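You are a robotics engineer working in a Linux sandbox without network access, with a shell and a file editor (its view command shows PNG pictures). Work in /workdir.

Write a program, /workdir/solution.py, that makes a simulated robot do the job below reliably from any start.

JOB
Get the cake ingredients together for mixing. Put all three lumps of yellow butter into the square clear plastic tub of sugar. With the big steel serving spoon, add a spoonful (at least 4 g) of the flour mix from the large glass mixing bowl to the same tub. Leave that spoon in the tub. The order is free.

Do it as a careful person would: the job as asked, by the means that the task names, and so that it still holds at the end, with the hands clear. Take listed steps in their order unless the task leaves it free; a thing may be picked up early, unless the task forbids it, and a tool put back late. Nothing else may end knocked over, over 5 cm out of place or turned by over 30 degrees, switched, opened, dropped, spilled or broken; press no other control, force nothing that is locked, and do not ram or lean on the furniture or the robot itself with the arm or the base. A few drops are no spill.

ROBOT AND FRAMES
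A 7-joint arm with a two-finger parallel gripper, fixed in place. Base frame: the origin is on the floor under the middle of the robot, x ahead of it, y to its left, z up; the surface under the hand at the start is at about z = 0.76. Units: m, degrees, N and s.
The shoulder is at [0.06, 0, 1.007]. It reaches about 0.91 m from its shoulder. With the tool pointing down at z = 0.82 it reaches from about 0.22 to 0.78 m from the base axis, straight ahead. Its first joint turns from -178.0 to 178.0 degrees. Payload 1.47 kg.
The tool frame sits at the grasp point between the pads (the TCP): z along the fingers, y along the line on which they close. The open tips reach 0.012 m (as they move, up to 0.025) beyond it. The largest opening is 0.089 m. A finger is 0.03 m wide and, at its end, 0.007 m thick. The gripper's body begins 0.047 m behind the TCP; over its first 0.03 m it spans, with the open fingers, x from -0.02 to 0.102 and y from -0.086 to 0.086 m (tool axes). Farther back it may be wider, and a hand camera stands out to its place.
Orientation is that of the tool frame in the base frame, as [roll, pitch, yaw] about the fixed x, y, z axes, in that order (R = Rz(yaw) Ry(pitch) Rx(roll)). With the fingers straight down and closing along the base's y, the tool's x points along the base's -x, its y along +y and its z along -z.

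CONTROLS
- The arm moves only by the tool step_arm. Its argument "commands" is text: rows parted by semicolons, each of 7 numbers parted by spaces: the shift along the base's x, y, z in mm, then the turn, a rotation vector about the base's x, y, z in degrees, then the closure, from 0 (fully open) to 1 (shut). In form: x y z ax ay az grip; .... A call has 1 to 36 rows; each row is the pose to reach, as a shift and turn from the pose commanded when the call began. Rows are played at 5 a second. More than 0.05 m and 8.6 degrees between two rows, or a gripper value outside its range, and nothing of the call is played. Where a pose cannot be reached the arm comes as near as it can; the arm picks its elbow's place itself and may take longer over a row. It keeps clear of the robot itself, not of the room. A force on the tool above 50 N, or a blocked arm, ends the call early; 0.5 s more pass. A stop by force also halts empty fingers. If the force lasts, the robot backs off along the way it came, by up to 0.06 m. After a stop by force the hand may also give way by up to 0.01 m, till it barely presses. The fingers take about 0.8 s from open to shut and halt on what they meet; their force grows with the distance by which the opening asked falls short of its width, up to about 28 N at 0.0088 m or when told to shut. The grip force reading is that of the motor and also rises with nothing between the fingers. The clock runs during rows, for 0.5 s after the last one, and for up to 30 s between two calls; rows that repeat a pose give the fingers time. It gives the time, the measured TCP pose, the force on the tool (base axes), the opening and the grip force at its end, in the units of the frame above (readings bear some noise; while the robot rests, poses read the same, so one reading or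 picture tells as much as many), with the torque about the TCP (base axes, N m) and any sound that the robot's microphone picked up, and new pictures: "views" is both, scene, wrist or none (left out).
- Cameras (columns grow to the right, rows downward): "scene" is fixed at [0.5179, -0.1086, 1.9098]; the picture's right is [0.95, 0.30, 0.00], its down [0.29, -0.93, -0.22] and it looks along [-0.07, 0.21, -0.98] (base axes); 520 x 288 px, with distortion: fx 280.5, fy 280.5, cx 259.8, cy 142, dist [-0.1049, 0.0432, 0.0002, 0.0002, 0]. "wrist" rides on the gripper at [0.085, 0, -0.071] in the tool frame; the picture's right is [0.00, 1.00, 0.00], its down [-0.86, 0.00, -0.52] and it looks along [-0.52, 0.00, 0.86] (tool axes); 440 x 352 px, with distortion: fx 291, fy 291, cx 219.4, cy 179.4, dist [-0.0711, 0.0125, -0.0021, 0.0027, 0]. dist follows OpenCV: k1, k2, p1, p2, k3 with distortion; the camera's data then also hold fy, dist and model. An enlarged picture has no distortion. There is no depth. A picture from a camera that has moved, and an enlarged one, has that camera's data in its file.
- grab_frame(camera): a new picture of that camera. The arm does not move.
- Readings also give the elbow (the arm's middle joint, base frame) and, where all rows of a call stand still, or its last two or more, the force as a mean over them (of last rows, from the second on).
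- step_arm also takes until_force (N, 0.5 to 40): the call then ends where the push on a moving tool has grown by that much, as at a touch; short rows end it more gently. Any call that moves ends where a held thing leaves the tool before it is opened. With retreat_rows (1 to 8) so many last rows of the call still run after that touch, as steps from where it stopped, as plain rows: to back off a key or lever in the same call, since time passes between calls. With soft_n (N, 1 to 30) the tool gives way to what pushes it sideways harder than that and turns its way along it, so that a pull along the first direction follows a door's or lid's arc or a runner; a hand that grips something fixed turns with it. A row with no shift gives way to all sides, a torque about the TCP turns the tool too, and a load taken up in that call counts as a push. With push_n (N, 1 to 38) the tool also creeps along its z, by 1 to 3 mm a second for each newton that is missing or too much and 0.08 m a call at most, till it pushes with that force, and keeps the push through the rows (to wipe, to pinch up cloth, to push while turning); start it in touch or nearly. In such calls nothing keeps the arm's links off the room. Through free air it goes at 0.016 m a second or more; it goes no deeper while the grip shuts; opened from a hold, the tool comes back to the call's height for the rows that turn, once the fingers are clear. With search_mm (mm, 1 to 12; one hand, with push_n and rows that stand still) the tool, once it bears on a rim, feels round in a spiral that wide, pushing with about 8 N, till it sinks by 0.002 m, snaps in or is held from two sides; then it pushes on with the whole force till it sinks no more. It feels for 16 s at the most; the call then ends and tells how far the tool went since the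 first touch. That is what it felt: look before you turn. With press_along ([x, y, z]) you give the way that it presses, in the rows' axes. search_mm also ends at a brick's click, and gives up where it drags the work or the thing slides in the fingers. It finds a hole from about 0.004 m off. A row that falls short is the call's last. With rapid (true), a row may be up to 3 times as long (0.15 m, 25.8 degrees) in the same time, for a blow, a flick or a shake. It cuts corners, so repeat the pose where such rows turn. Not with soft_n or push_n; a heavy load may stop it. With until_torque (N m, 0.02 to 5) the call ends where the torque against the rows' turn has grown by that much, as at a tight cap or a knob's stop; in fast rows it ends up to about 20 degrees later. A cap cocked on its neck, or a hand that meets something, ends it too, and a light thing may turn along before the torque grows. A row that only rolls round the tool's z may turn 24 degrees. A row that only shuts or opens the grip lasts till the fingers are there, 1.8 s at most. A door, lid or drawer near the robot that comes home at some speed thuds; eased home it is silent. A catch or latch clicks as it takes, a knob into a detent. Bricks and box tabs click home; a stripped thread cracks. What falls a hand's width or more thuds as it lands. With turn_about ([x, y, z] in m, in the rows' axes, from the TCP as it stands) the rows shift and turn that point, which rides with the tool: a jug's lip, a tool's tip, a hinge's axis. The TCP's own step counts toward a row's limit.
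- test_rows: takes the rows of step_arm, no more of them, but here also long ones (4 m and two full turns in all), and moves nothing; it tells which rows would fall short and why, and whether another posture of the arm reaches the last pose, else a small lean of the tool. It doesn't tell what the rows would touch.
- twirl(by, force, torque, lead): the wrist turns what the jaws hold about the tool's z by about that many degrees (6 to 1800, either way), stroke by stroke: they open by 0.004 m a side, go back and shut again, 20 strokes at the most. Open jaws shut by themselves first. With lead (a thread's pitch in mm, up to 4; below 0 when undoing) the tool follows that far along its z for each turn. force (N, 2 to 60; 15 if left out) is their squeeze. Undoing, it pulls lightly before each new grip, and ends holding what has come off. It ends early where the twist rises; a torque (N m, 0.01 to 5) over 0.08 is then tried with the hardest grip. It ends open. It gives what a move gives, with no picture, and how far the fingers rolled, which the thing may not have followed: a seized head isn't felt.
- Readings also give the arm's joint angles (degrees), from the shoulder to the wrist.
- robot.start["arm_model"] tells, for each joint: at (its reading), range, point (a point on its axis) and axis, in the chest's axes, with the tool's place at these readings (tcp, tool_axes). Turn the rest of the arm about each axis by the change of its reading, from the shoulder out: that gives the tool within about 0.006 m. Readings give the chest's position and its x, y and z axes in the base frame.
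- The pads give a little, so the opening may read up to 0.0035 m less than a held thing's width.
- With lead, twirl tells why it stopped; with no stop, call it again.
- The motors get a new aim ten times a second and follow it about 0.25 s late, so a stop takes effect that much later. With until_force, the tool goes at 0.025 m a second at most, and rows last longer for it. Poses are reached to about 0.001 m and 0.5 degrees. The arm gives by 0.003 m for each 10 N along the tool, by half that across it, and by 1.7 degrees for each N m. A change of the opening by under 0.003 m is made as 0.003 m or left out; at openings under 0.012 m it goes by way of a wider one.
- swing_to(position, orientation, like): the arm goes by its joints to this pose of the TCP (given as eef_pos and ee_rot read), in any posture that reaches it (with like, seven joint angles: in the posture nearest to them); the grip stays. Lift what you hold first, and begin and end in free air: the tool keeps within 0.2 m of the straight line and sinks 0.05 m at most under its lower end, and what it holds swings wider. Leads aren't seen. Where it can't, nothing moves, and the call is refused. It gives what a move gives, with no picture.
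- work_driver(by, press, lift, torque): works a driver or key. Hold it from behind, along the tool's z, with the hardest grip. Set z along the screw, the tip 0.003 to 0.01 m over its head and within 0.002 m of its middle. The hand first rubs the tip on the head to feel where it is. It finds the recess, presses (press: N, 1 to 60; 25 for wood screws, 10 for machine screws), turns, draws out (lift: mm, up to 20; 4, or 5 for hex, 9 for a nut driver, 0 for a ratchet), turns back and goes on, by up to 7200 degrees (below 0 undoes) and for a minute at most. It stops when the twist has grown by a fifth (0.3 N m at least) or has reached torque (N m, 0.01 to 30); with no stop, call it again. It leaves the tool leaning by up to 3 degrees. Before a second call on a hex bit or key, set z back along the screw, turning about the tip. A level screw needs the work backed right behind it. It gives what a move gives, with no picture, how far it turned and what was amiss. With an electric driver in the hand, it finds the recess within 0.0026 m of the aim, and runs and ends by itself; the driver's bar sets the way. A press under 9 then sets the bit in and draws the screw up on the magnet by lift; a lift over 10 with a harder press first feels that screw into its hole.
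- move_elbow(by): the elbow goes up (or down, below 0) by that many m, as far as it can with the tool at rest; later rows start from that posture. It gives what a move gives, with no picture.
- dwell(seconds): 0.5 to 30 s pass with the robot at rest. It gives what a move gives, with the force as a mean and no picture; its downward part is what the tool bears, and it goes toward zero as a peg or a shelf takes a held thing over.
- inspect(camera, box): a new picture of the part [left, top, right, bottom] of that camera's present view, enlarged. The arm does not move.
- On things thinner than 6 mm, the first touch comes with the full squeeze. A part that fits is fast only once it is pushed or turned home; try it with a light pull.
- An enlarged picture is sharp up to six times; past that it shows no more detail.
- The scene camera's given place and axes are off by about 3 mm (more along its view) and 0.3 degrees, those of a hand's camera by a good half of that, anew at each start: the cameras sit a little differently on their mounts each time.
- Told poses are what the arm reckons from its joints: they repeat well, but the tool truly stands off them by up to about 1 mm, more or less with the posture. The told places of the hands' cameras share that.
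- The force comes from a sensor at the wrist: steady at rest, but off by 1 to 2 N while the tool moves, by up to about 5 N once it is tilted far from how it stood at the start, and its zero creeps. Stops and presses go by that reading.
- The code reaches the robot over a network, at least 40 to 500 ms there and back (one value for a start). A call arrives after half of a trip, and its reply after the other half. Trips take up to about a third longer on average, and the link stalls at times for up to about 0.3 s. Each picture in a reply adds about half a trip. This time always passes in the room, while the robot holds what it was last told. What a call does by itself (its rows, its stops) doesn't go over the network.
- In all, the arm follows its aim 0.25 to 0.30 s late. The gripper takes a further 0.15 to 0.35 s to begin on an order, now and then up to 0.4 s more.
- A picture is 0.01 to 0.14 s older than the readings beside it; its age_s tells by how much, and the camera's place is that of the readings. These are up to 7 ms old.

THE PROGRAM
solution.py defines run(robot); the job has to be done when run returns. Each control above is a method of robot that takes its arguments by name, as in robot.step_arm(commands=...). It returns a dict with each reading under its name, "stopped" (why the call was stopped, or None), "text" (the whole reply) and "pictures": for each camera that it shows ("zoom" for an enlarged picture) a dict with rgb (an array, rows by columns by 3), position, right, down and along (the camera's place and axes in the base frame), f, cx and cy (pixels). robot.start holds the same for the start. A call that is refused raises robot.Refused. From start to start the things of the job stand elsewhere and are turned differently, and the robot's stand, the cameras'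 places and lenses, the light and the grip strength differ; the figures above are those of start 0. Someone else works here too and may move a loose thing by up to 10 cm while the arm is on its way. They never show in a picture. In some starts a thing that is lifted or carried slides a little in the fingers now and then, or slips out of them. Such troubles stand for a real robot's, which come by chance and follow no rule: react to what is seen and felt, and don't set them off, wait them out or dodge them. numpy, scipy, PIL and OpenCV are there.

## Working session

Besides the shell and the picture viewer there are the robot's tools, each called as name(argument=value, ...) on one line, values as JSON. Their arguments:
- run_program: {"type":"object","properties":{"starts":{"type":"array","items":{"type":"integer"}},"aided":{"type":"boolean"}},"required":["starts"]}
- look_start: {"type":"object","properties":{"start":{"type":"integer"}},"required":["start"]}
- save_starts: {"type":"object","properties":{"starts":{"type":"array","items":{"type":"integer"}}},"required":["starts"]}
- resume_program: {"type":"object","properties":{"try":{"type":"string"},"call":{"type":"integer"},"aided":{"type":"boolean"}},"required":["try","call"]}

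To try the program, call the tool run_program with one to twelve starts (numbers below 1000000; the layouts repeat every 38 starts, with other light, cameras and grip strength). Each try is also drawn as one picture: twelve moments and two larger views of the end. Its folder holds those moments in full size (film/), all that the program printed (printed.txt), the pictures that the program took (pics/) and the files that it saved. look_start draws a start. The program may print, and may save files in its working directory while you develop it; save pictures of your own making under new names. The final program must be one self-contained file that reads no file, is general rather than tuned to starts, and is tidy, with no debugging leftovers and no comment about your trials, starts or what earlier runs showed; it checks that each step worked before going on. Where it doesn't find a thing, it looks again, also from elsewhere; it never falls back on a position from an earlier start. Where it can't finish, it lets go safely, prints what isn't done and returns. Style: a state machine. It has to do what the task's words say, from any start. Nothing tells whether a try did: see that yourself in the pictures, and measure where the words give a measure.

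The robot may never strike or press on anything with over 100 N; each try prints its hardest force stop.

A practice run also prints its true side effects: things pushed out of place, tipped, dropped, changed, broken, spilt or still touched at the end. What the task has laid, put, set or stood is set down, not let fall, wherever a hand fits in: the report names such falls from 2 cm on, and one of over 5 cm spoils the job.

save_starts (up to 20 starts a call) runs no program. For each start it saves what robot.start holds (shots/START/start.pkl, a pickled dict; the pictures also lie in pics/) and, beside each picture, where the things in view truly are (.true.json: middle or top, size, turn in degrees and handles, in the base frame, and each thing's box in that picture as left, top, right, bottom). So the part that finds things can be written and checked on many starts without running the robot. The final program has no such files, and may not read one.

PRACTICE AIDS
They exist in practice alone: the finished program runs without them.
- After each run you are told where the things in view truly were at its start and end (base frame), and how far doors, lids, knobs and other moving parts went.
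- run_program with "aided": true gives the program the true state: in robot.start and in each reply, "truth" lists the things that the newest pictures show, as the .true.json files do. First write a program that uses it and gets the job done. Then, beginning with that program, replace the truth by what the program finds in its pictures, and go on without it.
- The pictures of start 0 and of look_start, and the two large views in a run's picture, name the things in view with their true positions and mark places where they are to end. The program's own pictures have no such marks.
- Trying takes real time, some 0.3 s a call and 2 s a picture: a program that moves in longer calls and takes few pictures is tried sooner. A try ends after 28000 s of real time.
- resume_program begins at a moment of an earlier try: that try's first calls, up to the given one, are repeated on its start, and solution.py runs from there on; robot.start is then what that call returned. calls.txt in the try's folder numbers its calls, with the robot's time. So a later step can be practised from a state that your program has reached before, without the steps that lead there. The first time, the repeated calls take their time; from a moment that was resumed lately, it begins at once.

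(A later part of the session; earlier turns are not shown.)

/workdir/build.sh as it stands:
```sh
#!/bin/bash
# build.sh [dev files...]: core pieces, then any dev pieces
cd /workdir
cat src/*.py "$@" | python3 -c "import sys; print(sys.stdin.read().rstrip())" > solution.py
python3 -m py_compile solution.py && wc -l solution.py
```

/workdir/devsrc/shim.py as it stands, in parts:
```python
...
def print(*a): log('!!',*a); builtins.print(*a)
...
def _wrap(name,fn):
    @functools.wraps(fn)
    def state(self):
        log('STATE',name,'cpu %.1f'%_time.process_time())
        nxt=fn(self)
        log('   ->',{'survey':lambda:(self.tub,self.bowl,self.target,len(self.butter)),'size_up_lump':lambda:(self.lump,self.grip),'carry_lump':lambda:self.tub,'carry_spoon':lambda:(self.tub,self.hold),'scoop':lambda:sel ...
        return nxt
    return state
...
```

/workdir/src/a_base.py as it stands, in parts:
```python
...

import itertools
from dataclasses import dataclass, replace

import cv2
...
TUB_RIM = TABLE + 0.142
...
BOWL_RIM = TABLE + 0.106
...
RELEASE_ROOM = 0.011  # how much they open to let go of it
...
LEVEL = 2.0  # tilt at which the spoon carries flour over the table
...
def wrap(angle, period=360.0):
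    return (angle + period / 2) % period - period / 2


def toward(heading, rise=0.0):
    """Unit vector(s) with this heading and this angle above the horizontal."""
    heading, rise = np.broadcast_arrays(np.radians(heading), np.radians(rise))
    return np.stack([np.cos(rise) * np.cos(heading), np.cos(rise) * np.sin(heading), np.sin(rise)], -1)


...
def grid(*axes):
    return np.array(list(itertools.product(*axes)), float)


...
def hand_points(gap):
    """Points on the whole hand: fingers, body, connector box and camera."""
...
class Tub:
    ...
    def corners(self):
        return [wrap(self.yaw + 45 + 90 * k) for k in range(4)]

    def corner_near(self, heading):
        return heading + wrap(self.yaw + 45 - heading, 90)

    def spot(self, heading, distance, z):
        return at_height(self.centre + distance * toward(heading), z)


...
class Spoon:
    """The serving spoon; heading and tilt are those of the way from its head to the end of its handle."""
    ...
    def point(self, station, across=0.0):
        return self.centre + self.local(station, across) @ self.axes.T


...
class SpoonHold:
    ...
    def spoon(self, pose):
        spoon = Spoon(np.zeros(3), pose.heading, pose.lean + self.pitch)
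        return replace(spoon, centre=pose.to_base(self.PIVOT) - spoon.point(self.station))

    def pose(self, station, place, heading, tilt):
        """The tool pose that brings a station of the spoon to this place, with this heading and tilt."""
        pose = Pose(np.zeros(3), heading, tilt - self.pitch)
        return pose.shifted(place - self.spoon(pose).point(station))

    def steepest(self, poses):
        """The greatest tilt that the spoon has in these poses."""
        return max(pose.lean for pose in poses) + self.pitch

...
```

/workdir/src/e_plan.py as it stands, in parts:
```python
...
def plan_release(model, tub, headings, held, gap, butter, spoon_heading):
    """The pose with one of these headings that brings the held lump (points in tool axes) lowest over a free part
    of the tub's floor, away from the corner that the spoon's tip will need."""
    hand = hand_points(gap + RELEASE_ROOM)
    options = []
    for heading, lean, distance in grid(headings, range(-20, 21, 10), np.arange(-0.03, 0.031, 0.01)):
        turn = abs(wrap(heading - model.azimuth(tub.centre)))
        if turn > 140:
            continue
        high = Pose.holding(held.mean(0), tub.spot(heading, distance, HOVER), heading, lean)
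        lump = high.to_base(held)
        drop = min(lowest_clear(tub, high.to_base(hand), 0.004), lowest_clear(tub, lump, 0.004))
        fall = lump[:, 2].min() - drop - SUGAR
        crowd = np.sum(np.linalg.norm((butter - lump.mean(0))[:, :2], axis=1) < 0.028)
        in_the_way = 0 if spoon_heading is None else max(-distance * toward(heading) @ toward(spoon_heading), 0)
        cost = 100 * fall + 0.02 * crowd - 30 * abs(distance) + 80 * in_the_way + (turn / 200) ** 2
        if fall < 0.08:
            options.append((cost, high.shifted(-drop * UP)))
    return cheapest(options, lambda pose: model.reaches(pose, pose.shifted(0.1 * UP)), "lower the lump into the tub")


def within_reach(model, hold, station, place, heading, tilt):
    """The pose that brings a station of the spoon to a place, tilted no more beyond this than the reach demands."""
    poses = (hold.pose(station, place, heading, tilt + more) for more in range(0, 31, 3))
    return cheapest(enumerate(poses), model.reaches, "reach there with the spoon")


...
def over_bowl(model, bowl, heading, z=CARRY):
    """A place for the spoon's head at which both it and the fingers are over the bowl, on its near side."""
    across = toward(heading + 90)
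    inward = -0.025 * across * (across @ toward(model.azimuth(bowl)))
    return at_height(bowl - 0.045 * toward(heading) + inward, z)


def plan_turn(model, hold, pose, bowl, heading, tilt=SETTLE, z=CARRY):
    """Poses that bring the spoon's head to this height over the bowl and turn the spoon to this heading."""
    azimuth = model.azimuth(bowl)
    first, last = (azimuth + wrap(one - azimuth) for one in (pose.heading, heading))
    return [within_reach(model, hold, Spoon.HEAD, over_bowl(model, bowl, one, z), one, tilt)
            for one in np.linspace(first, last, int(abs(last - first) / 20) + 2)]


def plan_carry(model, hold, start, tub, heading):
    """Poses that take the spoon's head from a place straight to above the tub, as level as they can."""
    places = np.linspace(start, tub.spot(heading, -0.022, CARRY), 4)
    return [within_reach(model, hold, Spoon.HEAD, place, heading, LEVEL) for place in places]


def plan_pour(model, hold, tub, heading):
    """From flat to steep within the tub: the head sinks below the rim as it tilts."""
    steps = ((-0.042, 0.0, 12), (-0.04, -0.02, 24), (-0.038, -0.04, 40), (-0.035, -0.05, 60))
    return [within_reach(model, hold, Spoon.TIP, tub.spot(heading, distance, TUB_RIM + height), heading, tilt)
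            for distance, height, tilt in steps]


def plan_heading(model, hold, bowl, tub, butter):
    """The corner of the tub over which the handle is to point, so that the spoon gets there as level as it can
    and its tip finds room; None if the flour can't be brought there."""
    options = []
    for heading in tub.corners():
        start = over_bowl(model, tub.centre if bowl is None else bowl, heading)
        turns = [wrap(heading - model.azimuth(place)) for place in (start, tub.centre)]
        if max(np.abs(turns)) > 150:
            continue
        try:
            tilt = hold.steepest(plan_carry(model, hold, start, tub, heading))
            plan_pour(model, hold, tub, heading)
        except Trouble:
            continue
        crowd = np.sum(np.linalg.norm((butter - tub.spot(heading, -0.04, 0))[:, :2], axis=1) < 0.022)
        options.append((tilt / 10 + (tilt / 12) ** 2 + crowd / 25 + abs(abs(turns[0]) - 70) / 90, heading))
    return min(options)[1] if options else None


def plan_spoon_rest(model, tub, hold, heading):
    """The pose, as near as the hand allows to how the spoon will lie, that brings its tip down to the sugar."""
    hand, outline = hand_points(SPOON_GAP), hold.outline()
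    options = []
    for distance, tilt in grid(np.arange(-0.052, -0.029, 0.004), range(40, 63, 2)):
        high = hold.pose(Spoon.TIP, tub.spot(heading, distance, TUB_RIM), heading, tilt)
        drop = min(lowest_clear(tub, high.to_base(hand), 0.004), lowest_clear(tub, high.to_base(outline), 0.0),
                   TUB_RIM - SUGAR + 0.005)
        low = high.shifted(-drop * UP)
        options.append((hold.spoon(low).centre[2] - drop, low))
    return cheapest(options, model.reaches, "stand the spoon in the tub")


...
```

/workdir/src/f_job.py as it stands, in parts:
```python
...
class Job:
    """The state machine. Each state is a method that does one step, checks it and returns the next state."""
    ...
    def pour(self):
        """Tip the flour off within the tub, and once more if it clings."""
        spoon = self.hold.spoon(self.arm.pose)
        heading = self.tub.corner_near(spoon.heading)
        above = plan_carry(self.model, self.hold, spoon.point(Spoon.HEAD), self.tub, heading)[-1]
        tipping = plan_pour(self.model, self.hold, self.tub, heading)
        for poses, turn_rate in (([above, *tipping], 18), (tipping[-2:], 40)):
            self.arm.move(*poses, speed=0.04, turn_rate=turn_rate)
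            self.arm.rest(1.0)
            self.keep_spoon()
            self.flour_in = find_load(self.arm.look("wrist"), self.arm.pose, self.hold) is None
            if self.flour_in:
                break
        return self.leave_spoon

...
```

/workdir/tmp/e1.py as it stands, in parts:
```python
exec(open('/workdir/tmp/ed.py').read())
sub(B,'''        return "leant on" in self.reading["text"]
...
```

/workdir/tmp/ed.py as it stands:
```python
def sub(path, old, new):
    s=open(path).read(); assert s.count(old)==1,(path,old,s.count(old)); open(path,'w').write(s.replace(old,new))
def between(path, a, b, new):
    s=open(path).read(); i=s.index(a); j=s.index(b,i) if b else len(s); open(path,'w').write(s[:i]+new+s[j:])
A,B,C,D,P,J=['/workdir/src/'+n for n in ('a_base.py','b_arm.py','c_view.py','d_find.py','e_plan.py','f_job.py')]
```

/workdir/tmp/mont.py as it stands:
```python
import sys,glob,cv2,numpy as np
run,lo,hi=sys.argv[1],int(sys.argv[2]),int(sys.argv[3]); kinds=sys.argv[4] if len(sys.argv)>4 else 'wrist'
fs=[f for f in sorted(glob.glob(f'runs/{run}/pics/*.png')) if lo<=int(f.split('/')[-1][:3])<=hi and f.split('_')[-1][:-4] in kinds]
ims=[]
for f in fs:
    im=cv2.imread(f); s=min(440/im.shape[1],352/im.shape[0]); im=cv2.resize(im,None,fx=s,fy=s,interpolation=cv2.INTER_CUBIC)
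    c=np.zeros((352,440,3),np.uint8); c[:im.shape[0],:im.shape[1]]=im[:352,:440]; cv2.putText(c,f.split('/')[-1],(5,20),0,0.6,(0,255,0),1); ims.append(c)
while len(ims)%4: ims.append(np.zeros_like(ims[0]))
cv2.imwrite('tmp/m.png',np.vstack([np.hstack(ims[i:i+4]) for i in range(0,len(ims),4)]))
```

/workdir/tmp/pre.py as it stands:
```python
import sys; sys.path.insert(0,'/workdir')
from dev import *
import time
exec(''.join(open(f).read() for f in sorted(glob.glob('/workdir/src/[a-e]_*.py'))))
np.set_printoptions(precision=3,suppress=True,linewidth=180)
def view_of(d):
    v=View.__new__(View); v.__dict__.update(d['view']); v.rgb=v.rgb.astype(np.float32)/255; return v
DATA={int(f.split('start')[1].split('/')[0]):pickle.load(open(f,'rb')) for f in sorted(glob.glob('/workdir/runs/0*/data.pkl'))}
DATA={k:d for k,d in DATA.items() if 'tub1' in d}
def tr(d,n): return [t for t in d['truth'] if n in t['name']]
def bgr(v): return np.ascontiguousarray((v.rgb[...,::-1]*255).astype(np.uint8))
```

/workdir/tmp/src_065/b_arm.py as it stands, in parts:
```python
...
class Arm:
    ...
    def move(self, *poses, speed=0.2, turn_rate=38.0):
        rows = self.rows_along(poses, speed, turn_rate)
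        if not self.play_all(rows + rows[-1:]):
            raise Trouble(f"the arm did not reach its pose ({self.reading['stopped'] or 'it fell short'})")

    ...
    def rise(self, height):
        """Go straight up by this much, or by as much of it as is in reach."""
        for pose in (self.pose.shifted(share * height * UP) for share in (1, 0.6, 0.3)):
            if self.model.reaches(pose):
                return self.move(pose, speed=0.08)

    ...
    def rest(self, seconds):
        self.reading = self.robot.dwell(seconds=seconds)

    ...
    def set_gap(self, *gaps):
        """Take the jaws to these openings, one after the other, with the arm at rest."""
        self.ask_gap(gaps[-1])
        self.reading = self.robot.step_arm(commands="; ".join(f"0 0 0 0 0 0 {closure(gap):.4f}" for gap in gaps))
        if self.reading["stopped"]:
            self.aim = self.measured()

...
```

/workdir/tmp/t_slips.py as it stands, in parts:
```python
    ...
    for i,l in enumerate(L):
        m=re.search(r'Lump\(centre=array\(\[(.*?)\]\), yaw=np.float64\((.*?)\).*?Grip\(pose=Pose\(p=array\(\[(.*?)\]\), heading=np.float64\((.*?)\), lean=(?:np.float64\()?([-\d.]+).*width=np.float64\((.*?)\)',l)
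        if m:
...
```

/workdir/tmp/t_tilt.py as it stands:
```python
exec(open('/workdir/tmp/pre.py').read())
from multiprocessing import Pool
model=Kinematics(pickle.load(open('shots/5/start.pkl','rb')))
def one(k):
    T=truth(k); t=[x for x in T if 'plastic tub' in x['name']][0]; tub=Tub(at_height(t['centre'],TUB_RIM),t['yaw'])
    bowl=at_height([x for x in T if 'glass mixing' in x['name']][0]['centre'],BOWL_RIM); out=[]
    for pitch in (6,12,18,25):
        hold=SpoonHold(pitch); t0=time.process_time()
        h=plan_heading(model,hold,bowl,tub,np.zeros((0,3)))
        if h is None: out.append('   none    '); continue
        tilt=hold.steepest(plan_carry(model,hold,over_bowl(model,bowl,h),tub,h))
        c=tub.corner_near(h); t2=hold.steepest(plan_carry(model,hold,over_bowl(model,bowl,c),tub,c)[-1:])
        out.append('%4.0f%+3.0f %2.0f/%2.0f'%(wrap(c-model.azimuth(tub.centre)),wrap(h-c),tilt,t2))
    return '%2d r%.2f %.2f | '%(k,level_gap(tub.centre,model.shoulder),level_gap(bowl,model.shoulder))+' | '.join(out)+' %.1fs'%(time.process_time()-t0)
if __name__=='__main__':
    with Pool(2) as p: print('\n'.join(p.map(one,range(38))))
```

```bash
cd /workdir; python - <<'E'
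exec(open('tmp/ed.py').read())
between(P,"def plan_pour(","def plan_spoon_rest(",'''def plan_pour(model, hold, tub, heading):
    """From flat to steep, with the handle over the tub's nearest corner: the head sinks below the rim as it tilts."""
    corner = tub.corner_near(heading)
    steps = ((-0.042, 0.04, LEVEL), (-0.042, 0.0, 12), (-0.04, -0.02, 24), (-0.038, -0.04, 40), (-0.035, -0.05, 60))
    return [within_reach(model, hold, Spoon.TIP, tub.spot(corner, distance, TUB_RIM + height), corner, tilt)
            for distance, height, tilt in steps]


def plan_heading(model, hold, bowl, tub, butter):
    """The way that the handle is to point, so that the spoon gets to the tub as level as it can and its tip finds
    room there; None if the flour can't be brought there.

    That is toward a corner of the tub, or so far aside from one as brings the hand within reach.
    """
    azimuth, options = model.azimuth(tub.centre), []
    for corner, aside in grid(tub.corners(), (0, 19, 38)):
        heading = corner + aside * np.sign(wrap(corner - azimuth))
        start = over_bowl(model, tub.centre if bowl is None else bowl, heading)
        turns = np.abs([wrap(heading - model.azimuth(start)), wrap(heading - azimuth), wrap(corner - azimuth)])
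        crowd = np.sum(np.linalg.norm((butter - tub.spot(corner, -0.04, 0))[:, :2], axis=1) < 0.022)
        if turns.max() <= 150:
            options.append((crowd / 25 + abs(turns[0] - 70) / 90 + aside / 40, heading, start))
    best = (np.inf, None)
    for cost, heading, start in sorted(options, key=lambda option: option[0]):
        if cost >= best[0]:
            break
        with suppress(Trouble):
            plan_pour(model, hold, tub, heading)
            tilt = hold.steepest(plan_carry(model, hold, start, tub, heading))
            best = min(best, (cost + tilt / 10 + (tilt / 12) ** 2, heading))
    return best[1]


''')
sub(A,"import itertools\n","import itertools\nfrom contextlib import suppress\n")
sub(P,"""        in_the_way = 0 if spoon_heading is None else max(-distance * toward(heading) @ toward(spoon_heading), 0)
""","""        in_the_way = max(distance * toward(heading) @ tip_corner, 0)
""")
sub(P,"""    hand = hand_points(gap + RELEASE_ROOM)
    options = []
""","""    hand = hand_points(gap + RELEASE_ROOM)
    tip_corner = np.zeros(3) if spoon_heading is None else -toward(tub.corner_near(spoon_heading))
    options = []
""")
sub(J,"""        heading = self.tub.corner_near(spoon.heading)
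        above = plan_carry(self.model, self.hold, spoon.point(Spoon.HEAD), self.tub, heading)[-1]
        tipping = plan_pour(self.model, self.hold, self.tub, heading)
""","""        above = plan_carry(self.model, self.hold, spoon.point(Spoon.HEAD), self.tub, spoon.heading)[-1]
        tipping = plan_pour(self.model, self.hold, self.tub, spoon.heading)
""")
E
python tmp/t_tilt.py
```

```text
 0 r0.56 0.60 |   45 +0  2/ 2 |   45 +0  2/ 2 |   45 +0  2/ 2 |   45 +0  5/ 5 0.3s
 1 r0.55 0.61 |   22 +0  2/ 2 |   22 +0  2/ 2 |   22 +0  5/ 5 |  -68-38  2/ 2 0.5s
 2 r0.48 0.61 | -101 +0  2/ 2 | -101 +0  2/ 2 | -101 +0  2/ 2 | -101 +0  2/ 2 0.1s
 3 r0.50 0.61 | -106 +0  2/ 2 | -106 +0  2/ 2 | -106 +0  2/ 2 | -106 +0  2/ 2 0.1s
 4 r0.45 0.60 |  -79 +0  2/ 2 |  -79 +0  2/ 2 |  -79 +0  2/ 2 |  -79-19  2/ 2 0.3s
 5 r0.51 0.64 | -113 +0  2/ 2 | -113 +0  2/ 2 | -113 +0  2/ 2 | -113 +0  2/ 2 0.1s
 6 r0.47 0.65 |   31 +0  2/ 2 |   31+19  2/ 2 |   31+19  2/ 2 | -149 +0  2/ 2 0.5s
 7 r0.45 0.61 |   66 +0  2/ 2 |   66 +0  2/ 2 |   66 +0  2/ 2 |   66 +0  2/ 2 0.1s
 8 r0.45 0.60 |  -84 +0  2/ 2 |  -84 +0  2/ 2 |  -84 +0  2/ 2 |  -84-19  2/ 2 0.2s
 9 r0.41 0.65 | -109 +0  2/ 2 | -109 +0  2/ 2 | -109 +0  2/ 2 | -109 +0  2/ 2 0.1s
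10 r0.47 0.64 | -104 +0  2/ 2 | -104 +0  2/ 2 | -104 +0  2/ 2 | -104 +0  2/ 2 0.1s
11 r0.61 0.60 |  -86 +0  2/ 2 |  -86 +0  2/ 2 |  -86 +0  2/ 2 |  -86-19  2/ 2 0.9s
12 r0.55 0.61 |  -90 +0  2/ 2 |  -90 +0  2/ 2 |  -90 +0  2/ 2 |  -90 +0  2/ 2 0.1s
13 r0.54 0.61 |   20 +0  2/ 2 |   20 +0  2/ 2 |   20 +0  2/ 2 |  -70-19  2/ 2 0.4s
14 r0.49 0.65 |   64 +0  2/ 2 |   64 +0  2/ 2 |   64 +0  2/ 2 |   64 +0  2/ 2 0.1s
15 r0.43 0.65 | -103 +0  2/ 2 | -103 +0  2/ 2 | -103 +0  2/ 2 | -103 +0  2/ 2 0.1s
16 r0.37 0.61 |  -70 +0  2/ 2 |  -70 +0  2/ 2 |  -70 +0  2/ 2 |  -70-19  2/ 2 0.3s
17 r0.55 0.60 |   52 +0  2/ 2 |   52 +0  2/ 2 |   52 +0  2/ 2 |   52 +0  2/ 2 0.1s
18 r0.54 0.61 |   32 +0  2/ 2 |   32 +0  2/ 2 |   32 +0  2/ 2 |   32+19  2/ 8 0.4s
19 r0.39 0.61 |   52 +0  2/ 2 |   52 +0  2/ 2 |   52 +0  2/ 2 |   52 +0  2/ 2 0.1s
20 r0.46 0.59 |   35 +0  2/ 2 |   35 +0  2/ 2 |   35 +0  2/ 2 |   35 +0  2/ 2 0.1s
21 r0.48 0.65 |   25 +0  2/ 2 |   25+19  2/ 2 |  115 +0  2/ 2 |  115 +0  2/ 2 0.5s
22 r0.48 0.65 |   39 +0  2/ 2 |   39 +0  2/ 2 | -141 +0  2/ 2 | -141 +0  2/ 2 0.5s
23 r0.57 0.59 |   51 +0  2/ 2 |   51 +0  2/ 2 |   51 +0  2/ 2 | -129 +0  2/ 2 0.4s
24 r0.55 0.61 |  -73 +0  2/ 2 |  -73 +0  2/ 2 |  -73 +0  2/ 2 |  -73-19  2/ 2 0.4s
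25 r0.46 0.60 |   32 +0  2/ 2 |   32 +0  2/ 2 |   32 +0  2/ 2 |   32 +0  2/ 2 0.1s
26 r0.58 0.60 |   29 +0  2/ 2 |   29 +0  2/ 2 |   29+19  2/ 8 |  -61-19  2/ 2 0.5s
27 r0.38 0.60 |   29 +0  2/ 2 |   29 +0  2/ 2 |   29 +0  2/ 2 |   29 +0  2/ 2 0.1s
28 r0.59 0.59 |   36 +0  2/ 2 |  -54 +0  2/ 2 |   36+19  2/11 |  -54-38  2/11 1.1s
29 r0.55 0.59 |  -98 +0  2/ 2 |  -98 +0  2/ 2 |  -98 +0  2/ 2 |  -98 +0  2/ 2 0.1s
30 r0.43 0.65 |  -82 +0  2/ 2 |  -82 +0  2/ 2 |   98 +0  2/ 2 |   98 +0  2/ 2 0.5s
31 r0.67 0.66 |  -49-38  2/17 |  -49-38  8/23 |   41 +0 29/29 |    none     0.9s
32 r0.54 0.65 |   43 +0  2/ 2 |   43 +0  2/ 2 |   43 +0  2/ 2 | -137 +0  2/ 2 0.4s
33 r0.51 0.60 |   24 +0  2/ 2 |   24 +0  2/ 2 |   24 +0  2/ 2 |   24 +0  2/ 2 0.1s
34 r0.63 0.65 |   54 +0  2/ 2 |   54+19  2/11 |   54+19  5/17 |   54+38  2/26 2.6s
35 r0.41 0.63 | -120 +0  2/ 2 | -120 +0  2/ 2 | -120 +0  2/ 2 | -120 +0  2/ 2 0.1s
36 r0.40 0.60 |  -85 +0  2/ 2 |  -85 +0  2/ 2 |  -85 +0  2/ 2 |  -85 +0  2/ 2 0.1s
37 r0.65 0.66 |  -69-19  2/ 5 |  -69-19  2/11 |  -69-19  5/20 |  -69-38  2/29 1.8s
```

```bash
cd /workdir; cat > devsrc/weigh3.py <<'E'

_S=dict(n=0,force=False,refills=0,out=[])
_fl=find_load
def find_load(*a,**k):
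    if _S['force']: _S['force']=False; return None
    return _fl(*a,**k)
def SETUP(job):
    job.lumps_in=3; job.MOST_REFILLS=12; job.MOST_TROUBLES=6
    _S['rng']=np.random.default_rng(int(1e4*job.robot.start['pictures']['scene']['rgb'].mean()))
    _next(job)
def _next(job):
    global SETTLE
    SETTLE=float(_S['rng'].choice([22,22,22,32])); _S['force']=bool(_S['n']>0 and _S['rng'].random()<0.4); _S['refills']=job.refills
def _fz(job,s):
    r=job.robot.dwell(seconds=s); return r['mean force'][2] if 'mean force' in r else r['ft_force'][2]
def _drop(self):
    h=self.arm.pose.heading; empty=_S['n']==3
    if empty: self.arm.move(*plan_turn(self.model,self.hold,self.arm.pose,self.bowl,h,62,BOWL_RIM-0.01),speed=0.08,turn_rate=30); self.arm.rest(1.0)
    self.arm.move(*plan_turn(self.model,self.hold,self.arm.pose,self.bowl,h,10,BOWL_RIM+0.01),speed=0.08,turn_rate=30)
    _fz(self,1.0); a=_fz(self,1.5); self.arm.set_gap(0.022); b=_fz(self,1.5)
    builtins.print('W cycle',_S['n'],'empty' if empty else '','settle',SETTLE,'refills',self.refills-_S['refills'],'pitch %.0f'%self.hold.pitch,'grams %.0f'%((b-a)*102))
    self.hold=None; self.arm.rise(0.07); _S['n']+=1; _next(self)
    return self.size_up_spoon if _S['n']<4 else None
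Job.carry_spoon=_wrap('carry_spoon',_drop)
E
./build.sh devsrc/shim.py devsrc/weigh3.py
```

```text
1799 solution.py
```

run_program(starts=[31,6,7,8,9,10,11,12])

```text
start 31: the program ran to its end; ended at 738 s after 256 calls; force stops 0; side effects: none; picture: runs/070_start31/film.png
truly, at the start (base frame, m): butter piece middle [0.123, 0.603, 0.784], turned 51.0 degrees; clear plastic tub middle [0.345, 0.61, 0.831], turned -29.0 degrees; butter piece middle [0.016, 0.876, 0.789], turned -89.0 degrees; butter piece middle [0.076, 0.556, 0.782], turned -152.0 degrees; steel serving spoon middle [0.539, 0.525, 0.833], turned -128.0 degrees; large glass mixing bowl middle [0.51, 0.486, 0.813], turned -45.0 degrees
truly, at the end (base frame, m): butter piece middle [0.123, 0.603, 0.784], turned 51.0 degrees; clear plastic tub middle [0.345, 0.61, 0.831], turned -29.0 degrees; butter piece middle [0.016, 0.876, 0.789], turned -89.0 degrees; butter piece middle [0.076, 0.556, 0.782], turned -152.0 degrees; steel serving spoon middle [0.541, 0.451, 0.844], turned 157.0 degrees; large glass mixing bowl middle [0.51, 0.486, 0.813], turned -45.0 degrees; baking powder lid middle [0.56, 0.634, 0.857], turned -60.0 degrees; white baking powder tub middle [0.56, 0.634, 0.81], turned -60.0 degrees; narrow steel measuring cup middle [0.637, 0.65, 0.791], turned 30.0 degrees; gold butter wrapper middle [0.493, 0.707, 0.788], turned -67.0 degrees; wide steel measuring cup middle [0.631, 0.775, 0.808], turned -71.0 degrees; strawberry middle [0.426, 0.8, 0.788], turned -123.0 degrees; black measuring spoon middle [0.497, 0.796, 0.768], turned -37.0 degrees; strawberry middle [0.402, 0.795, 0.78], turned -89.0 degrees; strawberry middle [0.434,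 0.822, 0.78], turned -143.0 degrees; strawberry middle [0.364, 0.803, 0.781], turned 53.0 degrees
truly, parts that move: salt mill plunger slides from 0 (shut) to 16 (open) mm: -0 at the start, -0 to -0 on the way, -0 at the end
W cycle 0  settle 22.0 refills 2 pitch 10 grams 63
W cycle 1  settle 22.0 refills 3 pitch 4 grams 73
W cycle 2  settle 22.0 refills 3 pitch 8 grams 61
grip_spoon: the fingers met something on their way round the handle
W cycle 3 empty settle 22.0 refills 1 pitch 4 grams 55
Not done. Not known to be in the tub: a spoonful of flour, the spoon.

start 6: the program ran to its end; ended at 261 s after 103 calls; force stops 0; side effects: none; picture: runs/070_start6/film.png
truly, at the start (base frame, m): butter piece middle [0.275, 0.17, 0.784], turned 104.0 degrees; clear plastic tub middle [0.532, -0.023, 0.831], turned 73.0 degrees; butter piece middle [0.641, 0.014, 0.789], turned -4.0 degrees; butter piece middle [0.763, 0.285, 0.782], turned -143.0 degrees; steel serving spoon middle [0.702, -0.26, 0.833], turned -173.0 degrees; large glass mixing bowl middle [0.654, -0.267, 0.813], turned -90.0 degrees
truly, at the end (base frame, m): butter piece middle [0.275, 0.17, 0.784], turned 104.0 degrees; clear plastic tub middle [0.532, -0.023, 0.831], turned 73.0 degrees; butter piece middle [0.641, 0.014, 0.789], turned -4.0 degrees; butter piece middle [0.763, 0.285, 0.782], turned -143.0 degrees; steel serving spoon middle [0.684, -0.234, 0.843], turned -153.0 degrees; large glass mixing bowl middle [0.654, -0.267, 0.813], turned -90.0 degrees; baking powder lid middle [0.794, -0.198, 0.857], turned -105.0 degrees; white baking powder tub middle [0.794, -0.198, 0.81], turned -105.0 degrees; narrow steel measuring cup middle [0.86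, -0.241, 0.791], turned -15.0 degrees; gold butter wrapper middle [0.798, -0.099, 0.788], turned -112.0 degrees; strawberry middle [0.817, 0.014, 0.788], turned -168.0 degrees; strawberry middle [0.797, 0.028, 0.78], turned -134.0 degrees; wide steel measuring cup middle [0.945, -0.148, 0.808], turned -116.0 degrees; black measuring spoon middle [0.864, -0.039, 0.768], turned -82.0 degrees; strawberry middle [0.776, 0.06, 0.781], turned 8.0 degrees; strawberry middle [0.848, 0.04, 0.804], turned -108.0 degrees
W cycle 0  settle 32.0 refills 0 pitch 14 grams 48
W cycle 1  settle 22.0 refills 0 pitch 4 grams 72
W cycle 2  settle 22.0 refills 0 pitch 2 grams 66
W cycle 3 empty settle 22.0 refills 1 pitch 4 grams 57
Not done. Not known to be in the tub: a spoonful of flour, the spoon.

start 7: the program ran to its end; ended at 266 s after 106 calls; force stops 0; side effects: none; picture: runs/070_start7/film.png
truly, at the start (base frame, m): butter piece middle [0.362, 0.347, 0.784], turned -140.0 degrees; clear plastic tub middle [0.505, 0.09, 0.831], turned 122.0 degrees; butter piece middle [0.672, 0.167, 0.789], turned 75.0 degrees; butter piece middle [0.51, 0.286, 0.782], turned 70.0 degrees; steel serving spoon middle [0.702, -0.11, 0.833], turned -173.0 degrees; large glass mixing bowl middle [0.654, -0.117, 0.813], turned -90.0 degrees; small steel whisk middle [0.45, 0.6, 0.783], turned -90.0 degrees
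truly, at the end (base frame, m): butter piece middle [0.362, 0.347, 0.784], turned -140.0 degrees; clear plastic tub middle [0.505, 0.09, 0.831], turned 122.0 degrees; butter piece middle [0.672, 0.167, 0.789], turned 75.0 degrees; butter piece middle [0.51, 0.286, 0.782], turned 70.0 degrees; steel serving spoon middle [0.643, -0.072, 0.843], turned -104.0 degrees; large glass mixing bowl middle [0.654, -0.117, 0.813], turned -90.0 degrees; baking powder lid middle [0.794, -0.048, 0.857], turned -105.0 degrees; white baking powder tub middle [0.794, -0.048, 0.81], turned -105.0 degrees; gold butter wrapper middle [0.798, 0.051, 0.788], turned -112.0 degrees; narrow steel measuring cup middle [0.86, -0.091, 0.791], turned -15.0 degrees; strawberry middle [0.817, 0.164, 0.788], turned -168.0 degrees; strawberry middle [0.797, 0.178, 0.78], turned -134.0 degrees; strawberry middle [0.776, 0.21, 0.781], turned 8.0 degrees; black measuring spoon middle [0.864, 0.111, 0.768], turned -82.0 degrees; strawberry middle [0.814, 0.199, 0.784], turned -62.0 degrees; strawberry middle [0.838, 0.174, 0.78], turned 172.0 degrees
truly, parts that move: salt mill plunger slides from 0 (shut) to 16 (open) mm: -0 at the start, -0 to -0 on the way, -0 at the end
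W cycle 0  settle 22.0 refills 0 pitch 14 grams 68
W cycle 1  settle 32.0 refills 0 pitch 1 grams 78
W cycle 2  settle 22.0 refills 0 pitch 1 grams 41
W cycle 3 empty settle 22.0 refills 1 pitch 0 grams 63
Not done. Not known to be in the tub: a spoonful of flour, the spoon.

start 8: the program ran to its end; ended at 379 s after 151 calls; force stops 0; side effects: none; picture: runs/070_start8/film.png
truly, at the start (base frame, m): butter piece middle [0.292, 0.365, 0.784], turned 159.0 degrees; clear plastic tub middle [0.454, 0.218, 0.831], turned 80.0 degrees; butter piece middle [0.56, 0.374, 0.789], turned 45.0 degrees; butter piece middle [0.661, 0.197, 0.782], turned -45.0 degrees; steel serving spoon middle [0.702, -0.06, 0.833], turned -173.0 degrees; large glass mixing bowl middle [0.654, -0.067, 0.813], turned -90.0 degrees
truly, at the end (base frame, m): butter piece middle [0.292, 0.365, 0.784], turned 159.0 degrees; clear plastic tub middle [0.454, 0.218, 0.831], turned 80.0 degrees; butter piece middle [0.56, 0.374, 0.789], turned 45.0 degrees; butter piece middle [0.661, 0.197, 0.782], turned -45.0 degrees; steel serving spoon middle [0.662, -0.112, 0.843], turned 124.0 degrees; large glass mixing bowl middle [0.654, -0.067, 0.813], turned -90.0 degrees; baking powder lid middle [0.794, 0.002, 0.857], turned -105.0 degrees; white baking powder tub middle [0.794, 0.002, 0.81], turned -105.0 degrees; narrow steel measuring cup middle [0.86, -0.041, 0.791], turned -15.0 degrees; gold butter wrapper middle [0.798, 0.101, 0.788], turned -112.0 degrees; wide steel measuring cup middle [0.945, 0.052, 0.808], turned -116.0 degrees; strawberry middle [0.817, 0.214, 0.788], turned -168.0 degrees; black measuring spoon middle [0.864, 0.161, 0.768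], turned -82.0 degrees; strawberry middle [0.797, 0.228, 0.78], turned -134.0 degrees; strawberry middle [0.838, 0.224, 0.78], turned 172.0 degrees; strawberry middle [0.776, 0.26, 0.781], turned 8.0 degrees
W cycle 0  settle 22.0 refills 0 pitch 6 grams 80
W cycle 1  settle 32.0 refills 1 pitch 0 grams 51
W cycle 2  settle 32.0 refills 1 pitch 4 grams 65
W cycle 3 empty settle 22.0 refills 2 pitch 4 grams 62
Not done. Not known to be in the tub: a spoonful of flour, the spoon.

start 9: the program ran to its end; ended at 339 s after 138 calls; force stops 0; side effects: spilled 3 ml or g; something was spilt; picture: runs/070_start9/film.png
truly, at the start (base frame, m): butter piece middle [0.444, 0.213, 0.784], turned -1.0 degrees; clear plastic tub middle [0.468, 0.009, 0.831], turned 27.0 degrees; butter piece middle [0.328, 0.234, 0.789], turned -58.0 degrees; butter piece middle [0.595, 0.233, 0.782], turned -125.0 degrees; steel serving spoon middle [0.702, -0.26, 0.833], turned -173.0 degrees; large glass mixing bowl middle [0.654, -0.267, 0.813], turned -90.0 degrees
truly, at the end (base frame, m): butter piece middle [0.444, 0.213, 0.784], turned -1.0 degrees; clear plastic tub middle [0.468, 0.009, 0.831], turned 27.0 degrees; butter piece middle [0.328, 0.234, 0.789], turned -58.0 degrees; butter piece middle [0.595, 0.233, 0.782], turned -125.0 degrees; steel serving spoon middle [0.622, -0.298, 0.844], turned 71.0 degrees; large glass mixing bowl middle [0.654, -0.267, 0.813], turned -91.0 degrees; baking powder lid middle [0.794, -0.198, 0.857], turned -105.0 degrees; white baking powder tub middle [0.794, -0.198, 0.81], turned -105.0 degrees; narrow steel measuring cup middle [0.86, -0.241, 0.791], turned -15.0 degrees; gold butter wrapper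 middle [0.798, -0.099, 0.788], turned -112.0 degrees; strawberry middle [0.817, 0.014, 0.788], turned -168.0 degrees; wide steel measuring cup middle [0.945, -0.149, 0.808], turned -116.0 degrees; strawberry middle [0.797, 0.028, 0.78], turned -134.0 degrees; black measuring spoon middle [0.864, -0.039, 0.768], turned -82.0 degrees; strawberry middle [0.776, 0.06, 0.781], turned 8.0 degrees; strawberry middle [0.814, 0.049, 0.784], turned -62.0 degrees
W cycle 0  settle 22.0 refills 0 pitch 8 grams 79
W cycle 1  settle 32.0 refills 1 pitch 11 grams 73
W cycle 2  settle 22.0 refills 1 pitch 14 grams 73
W cycle 3 empty settle 22.0 refills 1 pitch 7 grams 57
Not done. Not known to be in the tub: a spoonful of flour, the spoon.

start 10: the program ran to its end; ended at 242 s after 102 calls; force stops 0; side effects: none; picture: runs/070_start10/film.png
truly, at the start (base frame, m): butter piece middle [0.529, 0.471, 0.784], turned 84.0 degrees; clear plastic tub middle [0.492, 0.192, 0.831], turned -125.0 degrees; butter piece middle [0.691, 0.305, 0.789], turned 103.0 degrees; butter piece middle [0.712, 0.499, 0.782], turned -33.0 degrees; steel serving spoon middle [0.752, -0.01, 0.833], turned -173.0 degrees; large glass mixing bowl middle [0.704, -0.017, 0.813], turned -90.0 degrees
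truly, at the end (base frame, m): butter piece middle [0.529, 0.471, 0.784], turned 84.0 degrees; clear plastic tub middle [0.492, 0.192, 0.831], turned -125.0 degrees; butter piece middle [0.691, 0.305, 0.789], turned 103.0 degrees; butter piece middle [0.712, 0.499, 0.782], turned -33.0 degrees; steel serving spoon middle [0.689, -0.059, 0.843], turned 97.0 degrees; large glass mixing bowl middle [0.703, -0.016, 0.813], turned -92.0 degrees; baking powder lid middle [0.844, 0.052, 0.857], turned -105.0 degrees; white baking powder tub middle [0.844, 0.052, 0.81], turned -105.0 degrees; narrow steel measuring cup middle [0.91, 0.009, 0.791], turned -15.0 degrees; gold butter wrapper middle [0.848, 0.151, 0.788], turned -112.0 degrees; wide steel measuring cup middle [0.995, 0.101, 0.808], turned -116.0 degrees; strawberry middle [0.867, 0.264, 0.788], turned -168.0 degrees; black measuring spoon middle [0.914, 0.211, 0.768], turned -82.0 degrees; strawberry middle [0.847, 0.278, 0.78], turned -134.0 degrees; strawberry middle [0.826, 0.31, 0.781], turned 8.0 degrees; strawberry middle [0.888, 0.274, 0.78], turned 172.0 degrees
W cycle 0  settle 22.0 refills 0 pitch 8 grams 73
W cycle 1  settle 32.0 refills 0 pitch 2 grams 69
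W cycle 2  settle 32.0 refills 0 pitch 5 grams 67
W cycle 3 empty settle 22.0 refills 1 pitch 12 grams 67
Not done. Not known to be in the tub: a spoonful of flour, the spoon.

start 11: the program ran to its end; ended at 188 s after 84 calls; force stops 0; side effects: none; picture: runs/070_start11/film.png
truly, at the start (base frame, m): butter piece middle [0.391, 0.332, 0.784], turned 57.0 degrees; clear plastic tub middle [0.598, 0.282, 0.831], turned -103.0 degrees; butter piece middle [0.36, 0.52, 0.789], turned -142.0 degrees; butter piece middle [0.698, 0.501, 0.782], turned 3.0 degrees; steel serving spoon middle [0.702, -0.06, 0.833], turned -173.0 degrees; large glass mixing bowl middle [0.654, -0.067, 0.813], turned -90.0 degrees
truly, at the end (base frame, m): butter piece middle [0.391, 0.332, 0.784], turned 57.0 degrees; clear plastic tub middle [0.598, 0.282, 0.831], turned -103.0 degrees; butter piece middle [0.36, 0.52, 0.789], turned -142.0 degrees; butter piece middle [0.698, 0.501, 0.782], turned 3.0 degrees; steel serving spoon middle [0.661, -0.113, 0.843], turned 123.0 degrees; large glass mixing bowl middle [0.654, -0.067, 0.813], turned -90.0 degrees; baking powder lid middle [0.794, 0.002, 0.857], turned -105.0 degrees; white baking powder tub middle [0.794, 0.002, 0.81], turned -105.0 degrees; narrow steel measuring cup middle [0.86, -0.041, 0.791], turned -15.0 degrees; gold butter wrapper middle [0.798, 0.101, 0.788], turned -112.0 degrees; wide steel measuring cup middle [0.945, 0.052, 0.808], turned -116.0 degrees; strawberry middle [0.817, 0.214, 0.788], turned -168.0 degrees; black measuring spoon middle [0.864, 0.161, 0.768], turned -82.0 degrees; strawberry middle [0.797, 0.228, 0.78], turned -134.0 degrees; strawberry middle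 [0.776, 0.26, 0.781], turned 8.0 degrees; strawberry middle [0.848, 0.24, 0.804], turned -108.0 degrees
W cycle 0  settle 22.0 refills 0 pitch 14 grams 75
W cycle 1  settle 32.0 refills 0 pitch 4 grams 74
W cycle 2  settle 22.0 refills 0 pitch 2 grams 79
W cycle 3 empty settle 22.0 refills 0 pitch 4 grams 63
Not done. Not known to be in the tub: a spoonful of flour, the spoon.

start 12: the program ran to its end; ended at 237 s after 101 calls; force stops 0; side effects: none; picture: runs/070_start12/film.png
truly, at the start (base frame, m): butter piece middle [0.58, 0.41, 0.784], turned -69.0 degrees; clear plastic tub middle [0.6, 0.102, 0.831], turned 146.0 degrees; butter piece middle [0.351, 0.356, 0.789], turned 1.0 degrees; butter piece middle [0.442, 0.144, 0.782], turned -35.0 degrees; steel serving spoon middle [0.702, -0.11, 0.833], turned -173.0 degrees; large glass mixing bowl middle [0.654, -0.117, 0.813], turned -90.0 degrees
truly, at the end (base frame, m): butter piece middle [0.58, 0.41, 0.784], turned -69.0 degrees; clear plastic tub middle [0.6, 0.102, 0.831], turned 146.0 degrees; butter piece middle [0.351, 0.356, 0.789], turned 1.0 degrees; butter piece middle [0.442, 0.144, 0.782], turned -35.0 degrees; steel serving spoon middle [0.644, -0.159, 0.843], turned 100.0 degrees; large glass mixing bowl middle [0.654, -0.117, 0.813], turned -90.0 degrees; baking powder lid middle [0.794, -0.048, 0.857], turned -105.0 degrees; white baking powder tub middle [0.794, -0.048, 0.81], turned -105.0 degrees; narrow steel measuring cup middle [0.86, -0.091, 0.791], turned -15.0 degrees; gold butter wrapper middle [0.798, 0.051, 0.788], turned -112.0 degrees; wide steel measuring cup middle [0.945, 0.001, 0.808], turned -116.0 degrees; strawberry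 middle [0.817, 0.164, 0.788], turned -168.0 degrees; black measuring spoon middle [0.864, 0.111, 0.768], turned -82.0 degrees; strawberry middle [0.797, 0.178, 0.78], turned -134.0 degrees; strawberry middle [0.776, 0.21, 0.781], turned 8.0 degrees; strawberry middle [0.838, 0.174, 0.78], turned 172.0 degrees
W cycle 0  settle 22.0 refills 0 pitch 13 grams 76
W cycle 1  settle 32.0 refills 0 pitch 2 grams 71
W cycle 2  settle 22.0 refills 1 pitch 5 grams 72
W cycle 3 empty settle 22.0 refills 0 pitch 1 grams 59
Not done. Not known to be in the tub: a spoonful of flour, the spoon.
```

```bash
cd /workdir; grep -h "STATE\|->\|!!" runs/070_start31/log.txt | sed 's/np.float64//g' | cut -c1-150 | paste - - | sed -n 2,42p;  grep -v "grab_frame\|inspect" runs/070_start31/log.txt | cut -c1-170 | sed -n '14,22p'
```

```text
STATE size_up_spoon cpu 5.1	   -> (array([0.506, 0.485, 0.866]), Spoon(centre=array([0.537, 0.524, 0.837]), heading=(51.985530123868635), tilt=(31.36080183611767)))
STATE grip_spoon cpu 13.4	   -> SpoonHold(pitch=(6.0), station=(0.016))
STATE scoop cpu 13.4	   -> SpoonHold(pitch=(12.0), station=0.016)
STATE level_spoon cpu 13.6	   -> SpoonHold(pitch=(12.0), station=0.016)
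STATE refill cpu 16.1	   -> 
STATE size_up_spoon cpu 16.2	   -> (array([0.507, 0.485, 0.866]), Spoon(centre=array([0.55 , 0.456, 0.837]), heading=(328.01977614482814), tilt=(32.48193178540406)))
STATE grip_spoon cpu 23.7	   -> SpoonHold(pitch=(6.0), station=(0.016))
STATE scoop cpu 23.8	   -> SpoonHold(pitch=(12.0), station=0.016)
STATE level_spoon cpu 23.9	   -> SpoonHold(pitch=(12.0), station=0.016)
STATE refill cpu 26.7	   -> 
STATE size_up_spoon cpu 26.8	   -> (array([0.507, 0.485, 0.866]), Spoon(centre=array([0.544, 0.517, 0.838]), heading=(37.58927863121611), tilt=(30.207487247228972)))
STATE grip_spoon cpu 34.3	   -> SpoonHold(pitch=(6.0), station=(0.016))
STATE scoop cpu 34.4	   -> SpoonHold(pitch=(11.0), station=0.016)
STATE level_spoon cpu 34.6	   -> SpoonHold(pitch=(10.0), station=0.016)
STATE carry_spoon cpu 37.2	   -> (Tub(centre=array([0.351, 0.616, 0.902]), yaw=(-28.927776491096623)), None)
STATE size_up_spoon cpu 37.2	   -> (array([0.507, 0.485, 0.866]), Spoon(centre=array([0.477, 0.519, 0.838]), heading=(106.53679493904666), tilt=(27.005831822153567)))
STATE grip_spoon cpu 48.5	   -> SpoonHold(pitch=(6.0), station=(0.016))
STATE scoop cpu 48.6	   -> SpoonHold(pitch=(6.0), station=(0.016))
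STATE refill cpu 48.8	   -> 
STATE size_up_spoon cpu 48.9	   -> (array([0.506, 0.485, 0.866]), Spoon(centre=array([0.547, 0.458, 0.837]), heading=(328.15781171335533), tilt=(30.160676783757268)))
STATE grip_spoon cpu 61.7	   -> SpoonHold(pitch=(6.0), station=(0.016))
STATE scoop cpu 61.8	   -> SpoonHold(pitch=(6.0), station=(0.016))
STATE refill cpu 62.1	   -> 
STATE size_up_spoon cpu 62.3	   -> (array([0.508, 0.486, 0.866]), Spoon(centre=array([0.541, 0.516, 0.84 ]), heading=(36.323168144559645), tilt=(26.57177036834863)))
STATE grip_spoon cpu 75.0	   -> SpoonHold(pitch=(6.0), station=(0.016))
STATE scoop cpu 75.1	   -> SpoonHold(pitch=(16.0), station=0.016)
STATE level_spoon cpu 75.4	   -> SpoonHold(pitch=(16.0), station=0.016)
STATE refill cpu 82.7	   -> 
STATE size_up_spoon cpu 82.9	   -> (array([0.507, 0.485, 0.866]), Spoon(centre=array([0.55 , 0.457, 0.837]), heading=(329.3802563095247), tilt=(31.495874541509036)))
STATE grip_spoon cpu 95.2	   -> SpoonHold(pitch=(6.0), station=(0.016))
STATE scoop cpu 95.3	   -> SpoonHold(pitch=(3.5), station=0.016)
STATE level_spoon cpu 95.6	   -> SpoonHold(pitch=(3.5), station=0.016)
STATE carry_spoon cpu 97.3	   -> (Tub(centre=array([0.351, 0.616, 0.902]), yaw=(-28.927776491096623)), None)
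STATE size_up_spoon cpu 97.4	   -> (array([0.506, 0.484, 0.866]), Spoon(centre=array([0.544, 0.453, 0.839]), heading=(337.3069976440777), tilt=(28.3909186418094)))
STATE grip_spoon cpu 109.0	   -> SpoonHold(pitch=(6.0), station=(0.016))
STATE scoop cpu 109.1	   -> SpoonHold(pitch=(6.0), station=(0.016))
STATE refill cpu 109.3	   -> 
STATE size_up_spoon cpu 109.4	   -> (array([0.506, 0.485, 0.866]), Spoon(centre=array([0.541, 0.515, 0.842]), heading=(36.32273579413083), tilt=(25.739375987333354)))
STATE grip_spoon cpu 119.6	   -> SpoonHold(pitch=(6.0), station=(0.016))
STATE scoop cpu 119.6	   -> SpoonHold(pitch=(8.5), station=0.016)
STATE level_spoon cpu 119.8	   -> SpoonHold(pitch=(8.5), station=0.016)
STATE scoop cpu 13.4
  14 step_arm t40.5 p[0.5277, 0.512, 0.8874] rot[-180.0, 1.2, 51.9] F[-0.7, 0.2, -1.0] gap 0.0088 sq 27.9 ask 0.0000 q[42, 56, 14, 46, -12, 80, 0] 
   -> SpoonHold(pitch=np.float64(12.0), station=0.016)
STATE level_spoon cpu 13.6
   -> SpoonHold(pitch=np.float64(12.0), station=0.016)
STATE refill cpu 16.1
  16 step_arm t51.0 p[0.577, 0.4394, 0.9508] rot[-179.9, -40.1, -32.7] F[-0.1, -0.3, -0.6] gap 0.0088 sq 27.9 ask 0.0000 q[61, 40, -13, 72, -34, 68, 97] 
  17 step_arm t55.0 p[0.5493, 0.4568, 0.8818] rot[-179.9, -39.9, -32.6] F[-0.4, 0.0, 0.8] gap 0.0088 sq 27.5 ask 0.0000 q[63, 44, -13, 76, -35, 63, 104] 
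  18 step_arm t57.7 p[0.5394, 0.4627, 0.856] rot[-179.8, -22.6, -32.9] F[1.5, -1.2, 1.0] gap 0.0088 sq 27.6 ask 0.0000 q[54, 43, -5, 76, -22, 60, 94] stopped in row 7: th
```

```bash
cd /workdir; python tmp/mont.py 070_start31 15 100 wrist
```

```text
(no output)
```

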